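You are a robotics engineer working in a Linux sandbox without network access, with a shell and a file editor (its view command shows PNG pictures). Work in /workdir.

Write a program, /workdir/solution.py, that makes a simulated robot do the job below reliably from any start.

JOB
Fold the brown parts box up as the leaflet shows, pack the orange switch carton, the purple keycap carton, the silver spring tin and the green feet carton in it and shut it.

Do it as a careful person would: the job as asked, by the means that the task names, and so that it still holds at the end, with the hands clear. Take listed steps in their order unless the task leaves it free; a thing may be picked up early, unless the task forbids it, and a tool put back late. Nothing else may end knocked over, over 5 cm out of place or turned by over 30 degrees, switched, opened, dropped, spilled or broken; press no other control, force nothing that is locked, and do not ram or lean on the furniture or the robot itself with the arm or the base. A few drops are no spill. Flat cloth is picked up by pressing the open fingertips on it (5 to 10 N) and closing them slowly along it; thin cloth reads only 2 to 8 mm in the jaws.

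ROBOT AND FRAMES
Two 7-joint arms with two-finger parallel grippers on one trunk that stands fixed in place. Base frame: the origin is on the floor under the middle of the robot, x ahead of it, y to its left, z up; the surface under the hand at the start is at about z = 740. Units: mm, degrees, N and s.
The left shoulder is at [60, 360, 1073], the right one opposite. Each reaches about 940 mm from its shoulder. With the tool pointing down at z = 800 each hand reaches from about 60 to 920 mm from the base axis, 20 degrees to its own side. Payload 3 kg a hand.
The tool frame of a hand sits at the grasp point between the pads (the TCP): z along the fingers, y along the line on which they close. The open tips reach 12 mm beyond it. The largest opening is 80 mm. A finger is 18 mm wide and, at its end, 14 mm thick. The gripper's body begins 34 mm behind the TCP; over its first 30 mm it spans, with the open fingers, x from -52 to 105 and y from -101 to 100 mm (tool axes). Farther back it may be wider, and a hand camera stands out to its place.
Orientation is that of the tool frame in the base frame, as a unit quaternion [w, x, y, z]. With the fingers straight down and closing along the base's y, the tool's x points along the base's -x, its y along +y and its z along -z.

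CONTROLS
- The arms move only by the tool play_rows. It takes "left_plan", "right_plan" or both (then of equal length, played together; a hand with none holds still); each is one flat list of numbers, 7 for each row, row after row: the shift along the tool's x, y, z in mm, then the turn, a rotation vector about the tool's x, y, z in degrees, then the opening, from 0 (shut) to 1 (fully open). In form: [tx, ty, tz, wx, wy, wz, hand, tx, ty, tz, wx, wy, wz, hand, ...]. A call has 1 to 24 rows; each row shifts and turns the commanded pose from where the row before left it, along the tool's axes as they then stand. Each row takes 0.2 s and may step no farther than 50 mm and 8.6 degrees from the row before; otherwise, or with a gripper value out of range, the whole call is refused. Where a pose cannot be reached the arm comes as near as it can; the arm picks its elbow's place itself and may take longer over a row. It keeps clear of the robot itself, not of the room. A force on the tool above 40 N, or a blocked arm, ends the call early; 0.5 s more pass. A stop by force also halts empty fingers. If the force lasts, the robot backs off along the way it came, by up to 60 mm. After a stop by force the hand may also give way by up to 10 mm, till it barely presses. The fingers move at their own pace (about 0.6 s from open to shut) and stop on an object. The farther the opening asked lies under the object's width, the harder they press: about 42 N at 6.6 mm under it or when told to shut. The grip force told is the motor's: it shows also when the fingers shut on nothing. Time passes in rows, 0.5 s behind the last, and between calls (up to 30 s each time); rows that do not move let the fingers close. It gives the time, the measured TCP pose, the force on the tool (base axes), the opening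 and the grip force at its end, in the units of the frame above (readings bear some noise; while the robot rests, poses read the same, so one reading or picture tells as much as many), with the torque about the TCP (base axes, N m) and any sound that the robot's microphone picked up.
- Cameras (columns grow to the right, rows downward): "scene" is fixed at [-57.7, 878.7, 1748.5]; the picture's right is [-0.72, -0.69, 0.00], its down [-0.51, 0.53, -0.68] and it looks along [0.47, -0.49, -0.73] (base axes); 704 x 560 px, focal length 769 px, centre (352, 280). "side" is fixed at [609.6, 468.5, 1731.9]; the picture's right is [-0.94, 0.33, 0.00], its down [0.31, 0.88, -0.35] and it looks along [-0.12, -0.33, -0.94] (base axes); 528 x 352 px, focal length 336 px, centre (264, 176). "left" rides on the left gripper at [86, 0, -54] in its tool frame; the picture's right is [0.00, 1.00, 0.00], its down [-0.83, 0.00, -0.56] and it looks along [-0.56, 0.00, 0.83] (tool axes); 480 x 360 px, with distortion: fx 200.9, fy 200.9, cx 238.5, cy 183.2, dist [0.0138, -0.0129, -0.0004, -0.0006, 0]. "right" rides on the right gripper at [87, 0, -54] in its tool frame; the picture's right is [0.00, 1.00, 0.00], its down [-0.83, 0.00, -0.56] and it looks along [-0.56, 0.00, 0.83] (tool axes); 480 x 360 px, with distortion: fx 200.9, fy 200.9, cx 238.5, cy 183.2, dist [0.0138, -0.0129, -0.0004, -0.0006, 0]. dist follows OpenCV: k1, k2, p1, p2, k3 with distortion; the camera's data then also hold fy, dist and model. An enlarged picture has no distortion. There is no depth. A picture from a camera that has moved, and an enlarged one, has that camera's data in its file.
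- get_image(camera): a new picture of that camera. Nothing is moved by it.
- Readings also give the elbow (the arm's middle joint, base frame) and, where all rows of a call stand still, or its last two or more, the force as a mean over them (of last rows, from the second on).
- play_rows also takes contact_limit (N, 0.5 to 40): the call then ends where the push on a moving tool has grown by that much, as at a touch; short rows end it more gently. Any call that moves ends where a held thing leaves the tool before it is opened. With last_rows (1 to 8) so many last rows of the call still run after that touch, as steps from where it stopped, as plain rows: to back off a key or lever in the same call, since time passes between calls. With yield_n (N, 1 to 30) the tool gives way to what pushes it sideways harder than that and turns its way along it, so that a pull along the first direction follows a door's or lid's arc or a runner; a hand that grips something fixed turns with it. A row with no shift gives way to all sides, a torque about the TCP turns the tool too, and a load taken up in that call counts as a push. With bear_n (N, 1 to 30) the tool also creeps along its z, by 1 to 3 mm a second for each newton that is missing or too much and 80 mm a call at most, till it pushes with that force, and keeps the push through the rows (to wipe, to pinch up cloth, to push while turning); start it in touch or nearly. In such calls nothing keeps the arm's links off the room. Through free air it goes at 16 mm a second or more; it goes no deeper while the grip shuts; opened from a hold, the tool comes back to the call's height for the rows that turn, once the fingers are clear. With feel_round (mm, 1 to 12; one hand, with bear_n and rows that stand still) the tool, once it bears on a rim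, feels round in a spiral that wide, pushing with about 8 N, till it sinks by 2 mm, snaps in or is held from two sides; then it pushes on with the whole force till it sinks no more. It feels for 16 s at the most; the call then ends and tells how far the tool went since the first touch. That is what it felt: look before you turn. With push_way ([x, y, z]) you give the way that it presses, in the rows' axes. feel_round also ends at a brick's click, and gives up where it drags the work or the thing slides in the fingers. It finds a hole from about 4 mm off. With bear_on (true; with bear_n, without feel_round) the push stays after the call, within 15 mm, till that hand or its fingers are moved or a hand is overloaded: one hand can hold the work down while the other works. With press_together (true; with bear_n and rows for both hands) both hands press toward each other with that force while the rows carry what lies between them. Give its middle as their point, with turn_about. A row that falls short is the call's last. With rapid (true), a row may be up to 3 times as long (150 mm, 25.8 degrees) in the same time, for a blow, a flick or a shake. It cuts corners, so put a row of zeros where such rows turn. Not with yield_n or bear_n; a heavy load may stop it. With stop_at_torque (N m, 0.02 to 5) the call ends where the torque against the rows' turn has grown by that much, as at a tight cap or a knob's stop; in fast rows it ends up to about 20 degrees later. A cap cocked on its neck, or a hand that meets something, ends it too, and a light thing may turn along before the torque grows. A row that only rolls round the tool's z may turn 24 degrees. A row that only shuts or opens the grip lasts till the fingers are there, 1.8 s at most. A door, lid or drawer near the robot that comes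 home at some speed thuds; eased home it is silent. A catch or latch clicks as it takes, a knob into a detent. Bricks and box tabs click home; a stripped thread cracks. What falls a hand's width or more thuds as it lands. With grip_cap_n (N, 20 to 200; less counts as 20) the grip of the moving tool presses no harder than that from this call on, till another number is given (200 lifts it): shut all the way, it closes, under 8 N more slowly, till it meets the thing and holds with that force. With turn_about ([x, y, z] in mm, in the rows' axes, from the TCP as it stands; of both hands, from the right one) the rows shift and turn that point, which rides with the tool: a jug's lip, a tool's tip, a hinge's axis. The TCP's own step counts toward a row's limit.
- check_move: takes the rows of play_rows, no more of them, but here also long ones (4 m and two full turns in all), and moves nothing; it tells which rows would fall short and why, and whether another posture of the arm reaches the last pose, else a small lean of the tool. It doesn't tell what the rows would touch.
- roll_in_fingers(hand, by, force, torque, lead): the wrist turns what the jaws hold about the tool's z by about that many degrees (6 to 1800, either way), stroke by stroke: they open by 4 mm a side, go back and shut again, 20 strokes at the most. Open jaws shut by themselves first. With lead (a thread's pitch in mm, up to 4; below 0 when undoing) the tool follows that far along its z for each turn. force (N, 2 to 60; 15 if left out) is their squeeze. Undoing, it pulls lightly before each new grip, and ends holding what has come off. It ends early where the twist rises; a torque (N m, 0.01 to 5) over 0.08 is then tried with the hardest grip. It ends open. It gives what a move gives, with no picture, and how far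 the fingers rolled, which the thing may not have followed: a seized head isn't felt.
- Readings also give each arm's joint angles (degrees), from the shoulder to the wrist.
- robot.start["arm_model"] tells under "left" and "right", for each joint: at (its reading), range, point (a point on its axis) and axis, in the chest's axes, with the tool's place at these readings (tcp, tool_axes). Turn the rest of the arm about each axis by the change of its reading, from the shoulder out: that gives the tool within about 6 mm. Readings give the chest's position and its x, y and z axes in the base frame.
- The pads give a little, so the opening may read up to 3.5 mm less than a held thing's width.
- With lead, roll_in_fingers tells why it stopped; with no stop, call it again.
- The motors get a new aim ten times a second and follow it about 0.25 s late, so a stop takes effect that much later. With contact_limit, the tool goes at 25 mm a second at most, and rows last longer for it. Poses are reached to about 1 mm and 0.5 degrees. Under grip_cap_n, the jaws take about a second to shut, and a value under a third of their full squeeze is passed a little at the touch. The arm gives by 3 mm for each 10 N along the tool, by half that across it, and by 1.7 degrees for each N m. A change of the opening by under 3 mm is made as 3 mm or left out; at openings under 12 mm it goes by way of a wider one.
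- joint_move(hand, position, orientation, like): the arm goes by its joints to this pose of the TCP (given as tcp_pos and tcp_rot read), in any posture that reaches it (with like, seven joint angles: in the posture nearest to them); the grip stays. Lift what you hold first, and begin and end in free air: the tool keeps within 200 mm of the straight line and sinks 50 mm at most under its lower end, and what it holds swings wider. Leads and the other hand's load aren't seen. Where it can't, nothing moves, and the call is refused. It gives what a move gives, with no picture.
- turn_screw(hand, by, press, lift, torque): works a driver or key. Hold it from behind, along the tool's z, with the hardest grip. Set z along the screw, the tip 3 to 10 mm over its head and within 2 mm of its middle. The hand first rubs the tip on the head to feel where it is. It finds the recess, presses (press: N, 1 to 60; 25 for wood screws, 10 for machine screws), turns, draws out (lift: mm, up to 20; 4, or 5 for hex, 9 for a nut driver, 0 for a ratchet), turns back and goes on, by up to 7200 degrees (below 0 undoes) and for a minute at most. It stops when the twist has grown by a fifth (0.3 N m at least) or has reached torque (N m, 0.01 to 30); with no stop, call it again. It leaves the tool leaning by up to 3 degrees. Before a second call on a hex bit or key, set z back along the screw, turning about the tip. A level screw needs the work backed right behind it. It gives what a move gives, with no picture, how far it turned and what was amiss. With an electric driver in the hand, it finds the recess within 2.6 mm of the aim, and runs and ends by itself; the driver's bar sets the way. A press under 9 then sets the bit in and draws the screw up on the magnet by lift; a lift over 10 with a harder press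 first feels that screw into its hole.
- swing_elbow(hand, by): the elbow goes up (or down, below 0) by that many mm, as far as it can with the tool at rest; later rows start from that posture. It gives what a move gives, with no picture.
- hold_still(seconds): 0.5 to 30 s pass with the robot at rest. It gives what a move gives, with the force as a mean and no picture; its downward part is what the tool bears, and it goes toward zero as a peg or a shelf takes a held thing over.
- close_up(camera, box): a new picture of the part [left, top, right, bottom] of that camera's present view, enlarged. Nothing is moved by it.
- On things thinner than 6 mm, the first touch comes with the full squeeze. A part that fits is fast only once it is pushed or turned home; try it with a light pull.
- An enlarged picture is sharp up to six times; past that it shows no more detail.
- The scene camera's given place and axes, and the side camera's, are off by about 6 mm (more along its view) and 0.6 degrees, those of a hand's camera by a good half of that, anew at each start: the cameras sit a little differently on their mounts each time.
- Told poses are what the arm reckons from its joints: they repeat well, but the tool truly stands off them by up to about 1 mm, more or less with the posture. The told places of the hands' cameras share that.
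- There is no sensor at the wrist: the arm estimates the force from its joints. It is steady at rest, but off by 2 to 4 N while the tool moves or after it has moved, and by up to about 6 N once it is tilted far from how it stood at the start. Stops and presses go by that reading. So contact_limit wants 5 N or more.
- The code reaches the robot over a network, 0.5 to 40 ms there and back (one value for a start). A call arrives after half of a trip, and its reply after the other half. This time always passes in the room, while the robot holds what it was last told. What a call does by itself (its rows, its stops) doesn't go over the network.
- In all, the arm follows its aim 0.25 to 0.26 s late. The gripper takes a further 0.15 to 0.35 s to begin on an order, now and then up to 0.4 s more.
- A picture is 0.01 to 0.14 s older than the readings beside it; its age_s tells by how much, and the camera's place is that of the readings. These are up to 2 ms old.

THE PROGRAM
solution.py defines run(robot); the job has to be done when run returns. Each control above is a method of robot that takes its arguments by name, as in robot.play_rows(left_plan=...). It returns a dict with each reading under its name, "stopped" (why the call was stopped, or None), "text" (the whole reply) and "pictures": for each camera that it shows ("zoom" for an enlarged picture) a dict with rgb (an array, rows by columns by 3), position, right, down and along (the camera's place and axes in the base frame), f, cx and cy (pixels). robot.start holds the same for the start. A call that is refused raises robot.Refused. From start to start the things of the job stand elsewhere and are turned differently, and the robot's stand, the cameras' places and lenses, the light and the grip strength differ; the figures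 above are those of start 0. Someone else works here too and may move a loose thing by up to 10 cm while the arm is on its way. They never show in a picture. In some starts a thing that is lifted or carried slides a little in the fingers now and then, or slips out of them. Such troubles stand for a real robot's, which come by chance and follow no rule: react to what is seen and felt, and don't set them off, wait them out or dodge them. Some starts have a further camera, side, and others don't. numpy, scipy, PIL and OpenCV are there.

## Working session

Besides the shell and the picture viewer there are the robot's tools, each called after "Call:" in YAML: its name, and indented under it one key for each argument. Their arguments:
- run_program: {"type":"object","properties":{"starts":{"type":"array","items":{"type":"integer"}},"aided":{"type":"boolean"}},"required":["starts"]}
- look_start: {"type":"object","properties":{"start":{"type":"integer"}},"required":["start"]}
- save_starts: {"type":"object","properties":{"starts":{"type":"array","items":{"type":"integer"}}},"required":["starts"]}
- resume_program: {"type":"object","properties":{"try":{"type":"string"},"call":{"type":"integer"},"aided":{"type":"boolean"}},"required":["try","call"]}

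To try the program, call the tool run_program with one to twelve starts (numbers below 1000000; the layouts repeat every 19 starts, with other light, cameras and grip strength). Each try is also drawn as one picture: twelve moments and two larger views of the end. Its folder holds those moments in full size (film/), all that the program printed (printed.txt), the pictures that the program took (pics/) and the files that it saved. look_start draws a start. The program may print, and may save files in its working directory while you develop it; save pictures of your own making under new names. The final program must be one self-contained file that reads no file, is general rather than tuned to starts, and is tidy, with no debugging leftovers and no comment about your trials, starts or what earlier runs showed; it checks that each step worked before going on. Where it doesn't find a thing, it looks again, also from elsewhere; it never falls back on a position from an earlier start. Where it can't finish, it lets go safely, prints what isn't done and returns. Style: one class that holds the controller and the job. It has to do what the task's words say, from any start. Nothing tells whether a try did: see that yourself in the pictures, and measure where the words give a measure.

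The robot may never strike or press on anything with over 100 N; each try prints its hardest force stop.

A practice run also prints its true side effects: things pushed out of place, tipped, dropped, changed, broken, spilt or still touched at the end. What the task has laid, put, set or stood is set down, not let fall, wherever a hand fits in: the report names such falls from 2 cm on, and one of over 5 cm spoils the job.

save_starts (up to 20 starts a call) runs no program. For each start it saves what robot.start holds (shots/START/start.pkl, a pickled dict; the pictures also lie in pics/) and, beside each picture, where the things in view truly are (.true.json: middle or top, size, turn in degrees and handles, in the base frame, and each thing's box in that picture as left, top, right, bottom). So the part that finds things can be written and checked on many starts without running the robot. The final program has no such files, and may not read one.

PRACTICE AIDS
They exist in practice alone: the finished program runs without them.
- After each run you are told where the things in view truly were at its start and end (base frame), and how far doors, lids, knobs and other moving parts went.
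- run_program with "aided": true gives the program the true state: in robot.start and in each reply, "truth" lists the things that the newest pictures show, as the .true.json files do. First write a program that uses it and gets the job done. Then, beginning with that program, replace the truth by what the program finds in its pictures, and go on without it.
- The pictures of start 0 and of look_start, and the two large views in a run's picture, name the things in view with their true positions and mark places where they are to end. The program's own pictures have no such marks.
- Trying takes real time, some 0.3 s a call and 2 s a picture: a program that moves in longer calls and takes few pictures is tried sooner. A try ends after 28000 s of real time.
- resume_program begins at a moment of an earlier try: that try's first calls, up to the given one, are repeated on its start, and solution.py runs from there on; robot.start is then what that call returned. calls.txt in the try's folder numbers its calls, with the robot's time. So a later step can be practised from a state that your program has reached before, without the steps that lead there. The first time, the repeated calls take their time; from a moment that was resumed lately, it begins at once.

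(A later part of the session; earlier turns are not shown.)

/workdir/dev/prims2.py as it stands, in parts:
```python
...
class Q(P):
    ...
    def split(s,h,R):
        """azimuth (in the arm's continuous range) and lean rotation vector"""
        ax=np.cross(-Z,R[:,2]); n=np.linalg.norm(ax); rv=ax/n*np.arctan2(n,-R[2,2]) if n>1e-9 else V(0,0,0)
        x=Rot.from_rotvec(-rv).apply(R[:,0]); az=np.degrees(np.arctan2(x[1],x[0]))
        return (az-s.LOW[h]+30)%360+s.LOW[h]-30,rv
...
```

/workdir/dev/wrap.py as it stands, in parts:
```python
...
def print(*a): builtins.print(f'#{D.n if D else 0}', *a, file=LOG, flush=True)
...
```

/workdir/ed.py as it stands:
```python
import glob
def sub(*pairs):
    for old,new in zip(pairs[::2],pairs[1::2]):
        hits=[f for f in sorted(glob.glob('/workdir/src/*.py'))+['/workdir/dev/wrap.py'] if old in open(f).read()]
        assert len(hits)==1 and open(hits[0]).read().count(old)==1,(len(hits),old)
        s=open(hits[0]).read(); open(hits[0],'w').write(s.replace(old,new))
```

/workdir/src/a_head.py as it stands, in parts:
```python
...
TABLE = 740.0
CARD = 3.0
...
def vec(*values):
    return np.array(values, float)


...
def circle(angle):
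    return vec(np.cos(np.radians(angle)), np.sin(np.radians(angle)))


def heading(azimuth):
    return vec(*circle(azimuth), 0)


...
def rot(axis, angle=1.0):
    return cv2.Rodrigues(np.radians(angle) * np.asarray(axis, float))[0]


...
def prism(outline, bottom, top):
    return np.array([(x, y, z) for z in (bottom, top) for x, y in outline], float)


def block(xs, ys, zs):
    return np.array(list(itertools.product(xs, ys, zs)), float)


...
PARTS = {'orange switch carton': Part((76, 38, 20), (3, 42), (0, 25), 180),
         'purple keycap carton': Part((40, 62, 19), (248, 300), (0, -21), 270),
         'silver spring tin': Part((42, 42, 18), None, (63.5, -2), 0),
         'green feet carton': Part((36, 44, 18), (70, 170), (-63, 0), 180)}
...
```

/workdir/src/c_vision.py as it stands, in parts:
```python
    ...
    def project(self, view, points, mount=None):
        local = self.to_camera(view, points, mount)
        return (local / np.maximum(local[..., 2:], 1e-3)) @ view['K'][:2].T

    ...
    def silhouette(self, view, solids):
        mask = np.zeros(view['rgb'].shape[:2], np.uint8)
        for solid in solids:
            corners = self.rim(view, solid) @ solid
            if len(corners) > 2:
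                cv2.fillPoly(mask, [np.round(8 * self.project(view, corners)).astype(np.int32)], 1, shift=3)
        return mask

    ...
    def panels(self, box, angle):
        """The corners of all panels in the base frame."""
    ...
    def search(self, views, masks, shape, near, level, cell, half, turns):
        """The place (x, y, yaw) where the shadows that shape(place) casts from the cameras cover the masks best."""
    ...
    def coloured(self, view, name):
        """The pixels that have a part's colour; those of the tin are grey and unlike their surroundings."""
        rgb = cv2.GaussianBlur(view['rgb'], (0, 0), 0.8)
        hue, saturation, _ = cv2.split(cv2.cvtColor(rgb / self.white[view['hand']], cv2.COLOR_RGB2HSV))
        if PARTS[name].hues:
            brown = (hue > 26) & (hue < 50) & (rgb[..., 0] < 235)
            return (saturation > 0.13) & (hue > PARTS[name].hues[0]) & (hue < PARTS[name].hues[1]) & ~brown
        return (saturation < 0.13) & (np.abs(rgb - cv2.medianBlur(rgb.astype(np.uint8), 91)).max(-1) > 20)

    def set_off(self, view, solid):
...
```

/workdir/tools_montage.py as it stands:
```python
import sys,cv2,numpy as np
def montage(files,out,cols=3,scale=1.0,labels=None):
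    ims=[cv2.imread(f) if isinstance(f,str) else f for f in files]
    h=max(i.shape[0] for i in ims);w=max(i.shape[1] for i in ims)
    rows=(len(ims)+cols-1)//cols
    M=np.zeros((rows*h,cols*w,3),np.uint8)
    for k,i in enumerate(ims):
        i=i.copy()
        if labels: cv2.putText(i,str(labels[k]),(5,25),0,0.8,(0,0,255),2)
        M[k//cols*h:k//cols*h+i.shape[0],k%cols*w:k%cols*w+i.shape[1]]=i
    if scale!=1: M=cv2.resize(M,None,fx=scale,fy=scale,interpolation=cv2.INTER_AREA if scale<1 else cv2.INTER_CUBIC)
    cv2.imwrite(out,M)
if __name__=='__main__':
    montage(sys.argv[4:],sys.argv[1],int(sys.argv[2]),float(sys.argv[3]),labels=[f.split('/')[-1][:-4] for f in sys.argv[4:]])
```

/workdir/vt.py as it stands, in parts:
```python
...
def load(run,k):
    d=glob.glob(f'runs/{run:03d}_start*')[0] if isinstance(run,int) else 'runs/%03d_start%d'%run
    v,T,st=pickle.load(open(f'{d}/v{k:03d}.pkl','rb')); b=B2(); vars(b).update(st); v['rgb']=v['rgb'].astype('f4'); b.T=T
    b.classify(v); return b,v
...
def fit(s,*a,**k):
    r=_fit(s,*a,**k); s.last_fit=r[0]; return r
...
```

View /workdir/tmp/a.png

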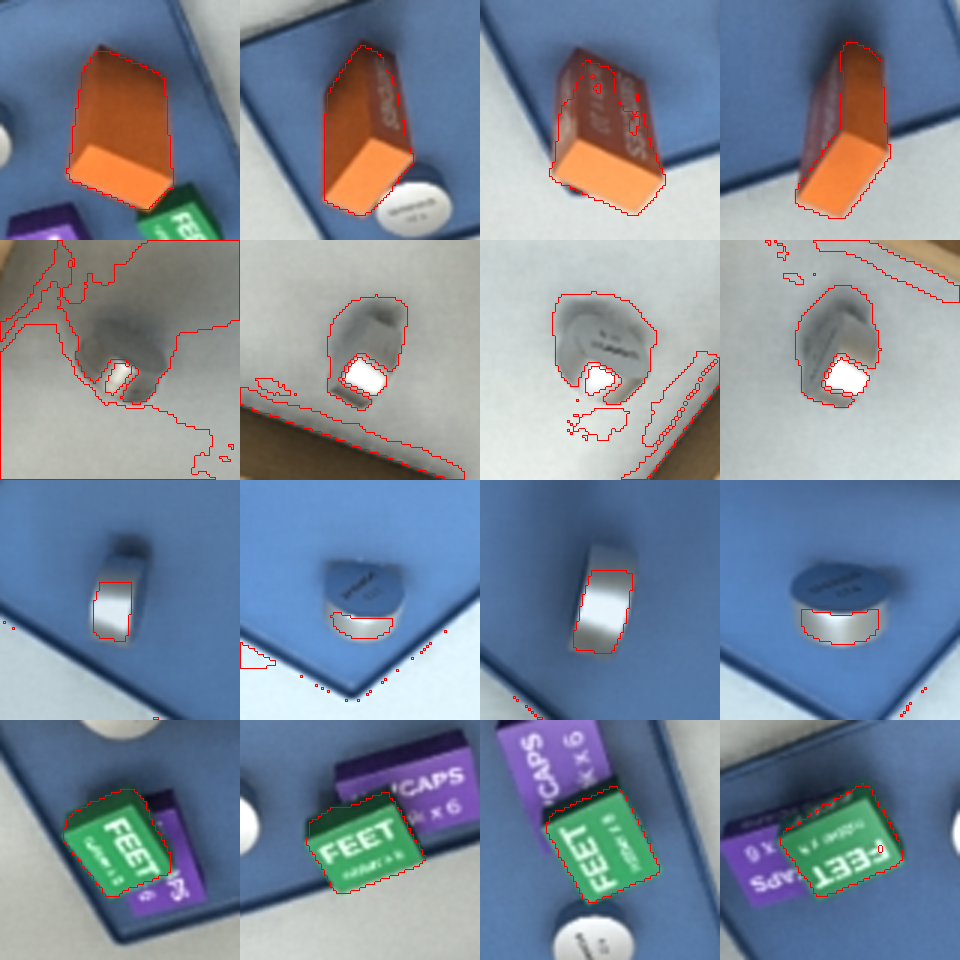

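```bash
cd /workdir && cat > tmp/e3.py <<'EOF'
from ed import sub
sub("from scipy.spatial.transform","from scipy.optimize import minimize\nfrom scipy.spatial.transform")
sub("(3, 42), (0, 25)","(-15, 42), (0, 25)")
sub('''def top_face(name, x, y, yaw, level=TABLE + CARD):
    """The corners of a part's top, which is well lit wherever the part lies."""
    (length, width, height), hues, *_ = PARTS[name]
    if hues:
        corners = block((-length / 2, length / 2), (-width / 2, width / 2), [0])
    else:
        corners = np.array([width / 2 * heading(azimuth) for azimuth in range(0, 360, 20)])
    return corners @ rot(Z, yaw).T + vec(x, y, level + height)
''','''def body(name, middle, R):
    """The corners of a part, those of its top last."""
    (length, width, height), hues, *_ = PARTS[name]
    if hues:
        outline = list(itertools.product((-length / 2, length / 2), (-width / 2, width / 2)))
    else:
        outline = [width / 2 * circle(azimuth) for azimuth in range(0, 360, 20)]
    return prism(outline, -height / 2, height / 2) @ R.T + middle


def top_face(name, x, y, yaw, level=TABLE + CARD):
    """The corners of the top of a part that lies flat, which is well lit wherever it lies."""
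    return np.split(body(name, vec(x, y, level + PARTS[name].size[2] / 2), rot(Z, yaw)), 2)[1]
''')
sub('''            brown = (hue > 26) & (hue < 50) & (rgb[..., 0] < 235)
            return (saturation > 0.13) & (hue > PARTS[name].hues[0]) & (hue < PARTS[name].hues[1]) & ~brown
''','''            low, high = PARTS[name].hues
            brown = (hue > 26) & (hue < 50) & (rgb[..., 0] < 235)
            return (saturation > 0.13) & ((hue - low) % 360 < high - low) & ~brown
''')
sub('''    def set_off(self, view, solid):
        """Add the map 'ground', 0 for the colours inside a solid's outline and 1 for those round it, and 'cover'."""
        middle = solid.mean(0)
        before = [panel for panel in self.panels(self.box, self.angle)
                  if np.prod((np.array([view['eye'], middle]) - panel[0]) @ (panel[len(panel) // 2] - panel[0])) < 0]
        view['cover'] = view['hidden'] | (self.silhouette(view, before) > 0)
        mask = self.silhouette(view, [solid])
        bins = tuple(np.moveaxis(view['rgb'].clip(0, 255).astype(int) // 8, -1, 0))
        shares = []
        for area in (cv2.erode(mask, np.ones((5, 5))), cv2.dilate(mask, np.ones((25, 25))) - cv2.dilate(mask, np.ones((5, 5)))):
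''','''    def cover(self, view, point):
        """The pixels where the robot, or a panel that stands before a point, hides what lies there."""
        before = [panel for panel in self.panels(self.box, self.angle)
                  if np.prod((np.array([view['eye'], point]) - panel[0]) @ (panel[len(panel) // 2] - panel[0])) < 0]
        return view['hidden'] | (self.silhouette(view, before) > 0)

    def set_off(self, view, solid):
        """Add the map 'ground', 0 for the colours inside a solid's outline and 1 for those round it, and 'cover'."""
        view['cover'] = self.cover(view, solid.mean(0))
        mask = self.silhouette(view, [solid])
        ring = cv2.dilate(mask, np.ones((25, 25))) - cv2.dilate(mask, np.ones((5, 5)))
        bins = tuple(np.moveaxis(view['rgb'].clip(0, 255).astype(int) // 8, -1, 0))
        shares = []
        for area in (cv2.erode(mask, np.ones((5, 5))), ring):
''')
sub('''                mask &= self.silhouette(view, [top_face(name, *rough)]) == 0
        return None
''','''                mask &= self.silhouette(view, [top_face(name, *rough)]) == 0
        return None

    def search_upset(self, views, name, near):
        """The middle and the axes of a part that may stand, lean or lie on something, or None if it is not seen."""
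        masks = [self.coloured(view, name) for view in views]

        def shape(middle, R):
            corners = body(name, middle, R)
            return [corners if PARTS[name].hues else corners[corners[:, 2] > middle[2] + 5]]

        def refine(stance):
            level = TABLE + CARD + body(name, 0, stance)[:, 2].max()
            x, y, yaw = self.search(views, masks, lambda place: shape(vec(*place[:2], level), rot(Z, place[2]) @ stance),
                                    near, level, 2.5, 40, range(0, 180, 15))
            votes = [(2.0 * mask - 1) * ~self.cover(view, vec(x, y, level)) for view, mask in zip(views, masks)]

            def pose(change):
                return vec(x, y, level) + change[:3], rot(change[3:], 2) @ rot(Z, yaw) @ stance

            def ballot(change):
                return np.concatenate([vote[self.silhouette(view, shape(*pose(change))) > 0]
                                       for view, vote in zip(views, votes)])

            def cost(change):
                return 50 * max(0, TABLE - body(name, *pose(change))[:, 2].min()) - ballot(change).sum()

            best = np.zeros(6)
            for step in (10, 5, 3):
                simplex = best + step * np.eye(7, 6)
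                best = minimize(cost, best, method='Nelder-Mead', options={'initial_simplex': simplex, 'maxfev': 150}).x
            return -cost(best), ballot(best).mean(), pose(best)

        stances = [np.eye(3), rot(X, 90), rot(Y, 90)][:3 if PARTS[name].hues else 2]
        merit, share, pose = max(map(refine, stances), key=lambda fit: fit[0])
        self.part_quality = merit, share
        return pose if merit > 200 and share > 0.4 else None
''')
EOF
PYTHONPATH=$PYTHONPATH:. python3 tmp/e3.py
cat > tmp/c3.py <<'EOF'
import sys
exec(open('vt.py').read())
def nm(l): return next(n for n in PARTS if n[0]==l)
def test(cases,r=40,sc=2,pic=True):
    rows=[]
    for run,ks,l in cases:
        L=[load(run,k) for k in ks]; b=L[-1][0]; V=[v for _,v in L]; t=b.T[nm(l)]; c=vec(*t['centre']); t0=time.time()
        res=b.search_upset(V,nm(l),np.mean([v['eye'][:2] for v in V],0))
        print(run,ks,l,'true',t['yaw'],t['tilt'],*([res[0]-c,'tilt %.0f'%np.degrees(np.arccos(abs(res[1][2,2]))),'az',np.degrees(np.arctan2(res[1][1],res[1][0])).round()] if res else ['NONE']),'%d %.2f'%b.part_quality[:2],'%.0fs'%(time.time()-t0))
        row=[]
        for v in V:
            u,w=b.project(v,c).round().astype(int).clip(-50,[530,410]); P=100
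            cr=lambda a:cv2.copyMakeBorder(a,P,P,P,P,0)[w+P-r:w+P+r,u+P-r:u+P+r]
            im=cv2.resize(cr(v['rgb'].clip(0,255).astype('u1')[...,::-1]),None,fx=sc,fy=sc,interpolation=cv2.INTER_CUBIC)
            for m,col in ((b.coloured(v,nm(l)).astype('u1'),(0,0,255)),)+(((b.silhouette(v,[body(nm(l),*res)]),(0,255,255)),) if res else ()):
                cv2.drawContours(im,cv2.findContours(cv2.resize(cr(m),None,fx=sc,fy=sc,interpolation=0),cv2.RETR_LIST,cv2.CHAIN_APPROX_NONE)[0],-1,col,1)
            row.append(im)
        while len(row)<3: row.append(0*row[0])
        rows.append(np.hstack(row))
    if len(rows)%2: rows.append(0*rows[0])
    cv2.imwrite('tmp/a.png',np.vstack([np.hstack(rows[i:i+2]) for i in range(0,len(rows),2)]))
if __name__=='__main__': test([(92,[5,6,7],'o'),(92,[13,14,15],'s'),((90,2),[85,86],'s'),((90,2),[91,92,86],'s'),(91,[21,22,23],'g'),(91,[21,22,23],'p'),(91,[5,6,7],'o'),(91,[13,14,15],'s')])
EOF
python3 tmp/c3.py
```

```text
92 [5, 6, 7] o true -23.0 90 [0.3 0.3 0.1] tilt 89 az [-158. -129.  -39.] 3719 0.82 1s
92 [13, 14, 15] s true -118.0 85 NONE 430 0.30 1s
(90, 2) [85, 86] s true 88.0 85 [ 4.8 -3.4  1.6] tilt 35 az [ -5.  83. -11.] 213 0.57 1s
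(90, 2) [91, 92, 86] s true 88.0 85 [5.9 0.6 2.3] tilt 34 az [ 71. 154.  -2.] 443 0.51 1s
91 [21, 22, 23] g true -153.0 0 [-1.   2.5  0.1] tilt 26 az [ 27. 122.  93.] 2037 0.71 1s
91 [21, 22, 23] p true -162.0 0 NONE 602 0.20 1s
91 [5, 6, 7] o true -155.0 0 [-0.6  0.2  1.7] tilt 1 az [  23.  113. -132.] 5047 0.99 1s
91 [13, 14, 15] s true -158.0 0 [-0.8  0.2 -2.5] tilt 3 az [ 64. 154. 113.] 1633 0.89 1s
```

View /workdir/tmp/a.png

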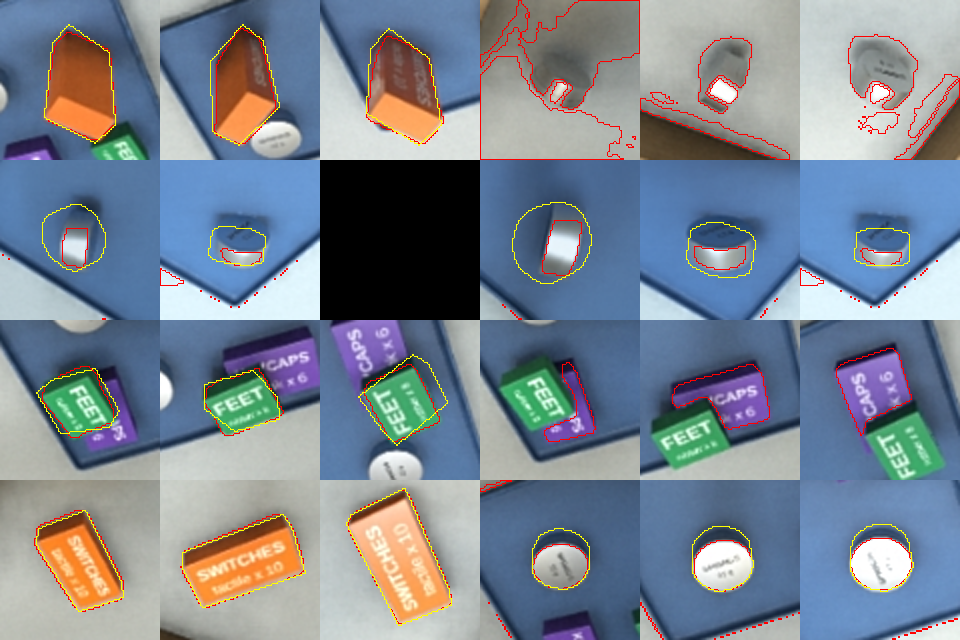

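```bash
cd /workdir && cat > tmp/e4.py <<'EOF'
from ed import sub
s=open('src/c_vision.py').read(); a=s.index('    def search_upset')
s=s[:a]+'''    def fit_upset(self, views, masks, name, near, stance, level):
        """How well a part that rests about like `stance` on `level` can be laid over the masks, and how it then lies."""
        corners = body(name, 0, stance)
        lit = slice(None) if PARTS[name].hues else corners[:, 2] > 8
        height = level + corners[:, 2].max()

        def pose(place, change=np.zeros(6)):
            return vec(*place[:2], height) + change[:3], rot(change[3:], 2) @ rot(Z, place[2]) @ stance

        place = self.search(views, masks, lambda place: [body(name, *pose(place))[lit]], near, height, 2.5, 40,
                            range(0, 180, 15))
        votes = [(mask - 0.4) * ~self.cover(view, pose(place)[0]) for view, mask in zip(views, masks)]

        def cost(change):
            solid = body(name, *pose(place, change))
            agreement = sum(vote[self.silhouette(view, [solid[lit]]) > 0].sum() for view, vote in zip(views, votes))
            return 30 * abs(min(solid[:, 2]) - level) ** 0.7 + 2 * np.hypot(*change[3:5]) - agreement

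        best = np.zeros(6)
        for step in (10, 6, 3):
            options = {'initial_simplex': best + step * np.eye(7, 6), 'maxfev': 200}
            best = minimize(cost, best, method='Nelder-Mead', options=options).x
        return -cost(best), pose(place, best)

    def search_upset(self, views, name, near):
        """The middle and the axes of a part that may stand, lean or lie on something, or None if it is not seen."""
        masks = [self.coloured(view, name) for view in views]
        rests = [(np.eye(3), 0), (np.eye(3), 20), (rot(X, 90), 0), (rot(Y, 90), 0)]
        merit, pose = max((self.fit_upset(views, masks, name, near, stance, TABLE + CARD + up) for stance, up in rests),
                          key=lambda fit: fit[0])
        self.part_quality = merit, 0
        return pose if merit > (400 if PARTS[name].hues else 100) else None
'''
open('src/c_vision.py','w').write(s)
sub('''        return (saturation < 0.13) & (np.abs(rgb - cv2.medianBlur(rgb.astype(np.uint8), 91)).max(-1) > 20)
''','''        span = int(1.5 * view['K'][0, 0] * PARTS[name].size[0] / (view['eye'][2] - TABLE - 20))
        kernel = np.ones((span, span), np.uint8)
        apart = [cv2.morphologyEx(rgb[..., 0], kind, kernel) for kind in (cv2.MORPH_TOPHAT, cv2.MORPH_BLACKHAT)]
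        return (saturation < 0.13) & (np.maximum(*apart) > 25)
''')
EOF
PYTHONPATH=$PYTHONPATH:. python3 tmp/e4.py; python3 tmp/c3.py
```

```text
92 [5, 6, 7] o true -23.0 90 [ 0.7  0.6 -0.1] tilt 88 az [ 15.  62. -28.] 2258 0.00 2s
92 [13, 14, 15] s true -118.0 85 [ 5.3 20.  -2.3] tilt 20 az [ 143. -131.  -75.] 1152 0.00 3s
(90, 2) [85, 86] s true 88.0 85 [ 10.1  78.5 -12.3] tilt 2 az [ 40. 130.   9.] 275 0.00 2s
(90, 2) [91, 92, 86] s true 88.0 85 [-0.4  2.5 -0.6] tilt 86 az [82. 16. -8.] 302 0.00 2s
91 [21, 22, 23] g true -153.0 0 [0.4 1.8 0.7] tilt 1 az [ 120. -150. -112.] 1410 0.00 2s
91 [21, 22, 23] p true -162.0 0 [-2.  -9.2 10.2] tilt 89 az [-108.  161.   71.] 555 0.00 2s
91 [5, 6, 7] o true -155.0 0 [-0.8 -0.2  2.8] tilt 0 az [ 25. 115. 100.] 3016 0.00 2s
91 [13, 14, 15] s true -158.0 0 [-0.2  0.5 -0.6] tilt 1 az [ 55. 145. 173.] 986 0.00 2s
```

View /workdir/tmp/a.png

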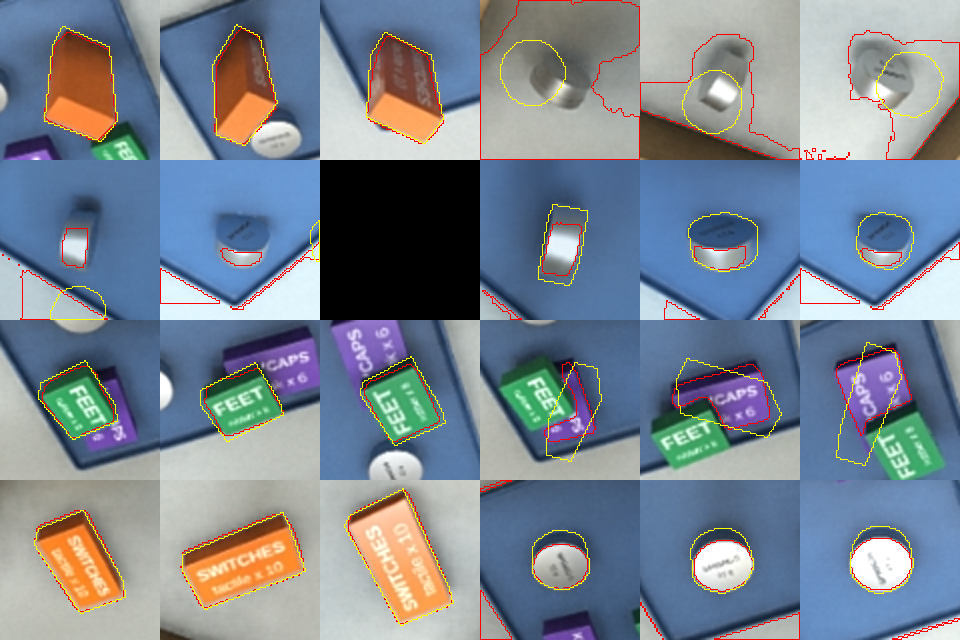

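```bash
cd /workdir && cat > tmp/e5.py <<'EOF'
from ed import sub
sub('''        span = int(1.5 * view['K'][0, 0] * PARTS[name].size[0] / (view['eye'][2] - TABLE - 20))
        kernel = np.ones((span, span), np.uint8)
        apart = [cv2.morphologyEx(rgb[..., 0], kind, kernel) for kind in (cv2.MORPH_TOPHAT, cv2.MORPH_BLACKHAT)]
        return (saturation < 0.13) & (np.maximum(*apart) > 25)
''','''        span = view['K'][0, 0] * PARTS[name].size[0] / (view['eye'][2] - TABLE - 20)
        grey, kernel = saturation < 0.13, np.ones((5, 5), np.uint8)
        even = grey & (cv2.morphologyEx(rgb[..., 1], cv2.MORPH_GRADIENT, kernel) < 14)
        _, areas = cv2.connectedComponents(even.astype(np.uint8), connectivity=4)
        table = even & (np.bincount(areas.ravel())[areas] > 2 * span ** 2)
        return cv2.morphologyEx((grey & ~table).astype(np.uint8), cv2.MORPH_OPEN, kernel) > 0
''')
sub("those of the tin are grey and unlike their surroundings","those of the tin are grey and do not blend into the table")
EOF
PYTHONPATH=$PYTHONPATH:. python3 tmp/e5.py; python3 - <<'EOF'
import sys; sys.path.insert(0,'tmp')
from c3 import *
test([(92,[13,14,15],'s'),((90,2),[85,86],'s'),((90,2),[91,92,86],'s'),(91,[13,14,15],'s')])
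a=cv2.imread('tmp/a.png')
ims=[]
for run,k in ((92,13),(92,15),((90,2),85),((90,2),88)):
    b,v=load(run,k); im=v['rgb'].clip(0,255).astype('u1')[...,::-1].copy(); m=b.coloured(v,nm('s'))&~v['hidden']; im[m]=im[m]//2+np.uint8([0,0,127]); ims.append(im)
cv2.imwrite('tmp/a.png',np.vstack([a,np.hstack(ims[:2]),np.hstack(ims[2:])]))
EOF
```

```text
92 [13, 14, 15] s true -118.0 85 [-0.5 -3.5 11. ] tilt 0 az [ 30. 120.  46.] 816 0.00 2s
(90, 2) [85, 86] s true 88.0 85 [-1.5 -1.4  0.1] tilt 79 az [ 75. -12. -15.] 113 0.00 2s
(90, 2) [91, 92, 86] s true 88.0 85 [ 0.1 -1.2 -0.4] tilt 86 az [ 69.  48. -21.] 302 0.00 2s
91 [13, 14, 15] s true -158.0 0 [-0.2  0.5 -0.5] tilt 1 az [ 55. 145. 161.] 971 0.00 2s
```

View /workdir/tmp/a.png

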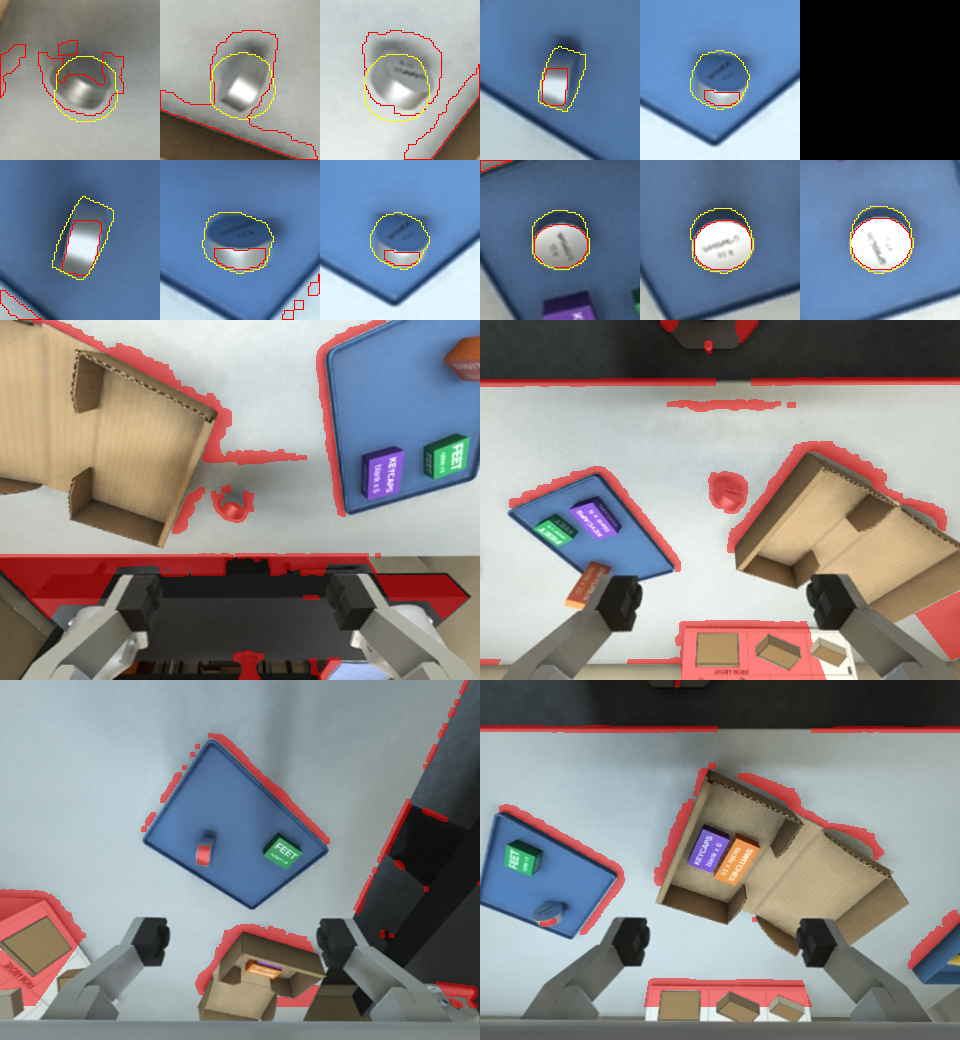

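```bash
cd /workdir && cat > tmp/e6.py <<'EOF'
from ed import sub
sub('''        grey, kernel = saturation < 0.13, np.ones((5, 5), np.uint8)
        even = grey & (cv2.morphologyEx(rgb[..., 1], cv2.MORPH_GRADIENT, kernel) < 14)
''','''        grey = saturation < 0.13
        shade = gaussian_filter(rgb[..., 1] * grey, 3) / (gaussian_filter(1.0 * grey, 3) + 1e-6)
        even = grey & ~binary_dilation(grey & (np.abs(rgb[..., 1] - shade) > 6))
''', '''        return cv2.morphologyEx((grey & ~table).astype(np.uint8), cv2.MORPH_OPEN, kernel) > 0
''','''        return binary_opening(grey & ~table, iterations=3)
''', "import gaussian_filter","import binary_dilation, binary_opening, gaussian_filter",
"on_table = (spots[..., 0] > 200) & (spots[..., 0] < 950)","on_table = (spots[..., 0] > self.edge) & (spots[..., 0] < self.leaflet + 25)",
"self.edge = self.leaflet = self.tray = self.tray_middle = None","self.edge, self.leaflet = 200, 925\n        self.tray = self.tray_middle = None")
EOF
PYTHONPATH=$PYTHONPATH:. python3 tmp/e6.py; cat > tmp/c4.py <<'EOF'
import sys; sys.path.insert(0,'tmp')
from c3 import *
test([(92,[13,14,15],'s'),((90,2),[85,86],'s'),((90,2),[91,92,86],'s'),(91,[13,14,15],'s')])
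a=cv2.imread('tmp/a.png')
ims=[]
for run,k in ((92,13),(92,15),((90,2),85),((90,2),88)):
    b,v=load(run,k); im=v['rgb'].clip(0,255).astype('u1')[...,::-1].copy(); m=b.coloured(v,nm('s'))&~v['hidden']; im[m]=im[m]//2+np.uint8([0,0,127]); ims.append(im[40:280])
cv2.imwrite('tmp/a.png',np.vstack([a,np.hstack(ims[:2]),np.hstack(ims[2:])]))
EOF
python3 tmp/c4.py
```

```text
92 [13, 14, 15] s true -118.0 85 [-1.3 -1.4 -3.9] tilt 15 az [   6.   96. -166.] 1023 0.00 2s
(90, 2) [85, 86] s true 88.0 85 NONE 80 0.00 2s
(90, 2) [91, 92, 86] s true 88.0 85 [-2.4 -1.1  0.3] tilt 78 az [ 78.  37. -15.] 286 0.00 2s
91 [13, 14, 15] s true -158.0 0 [-0.2  0.5 -0.4] tilt 2 az [ 54. 144. 148.] 979 0.00 2s
```

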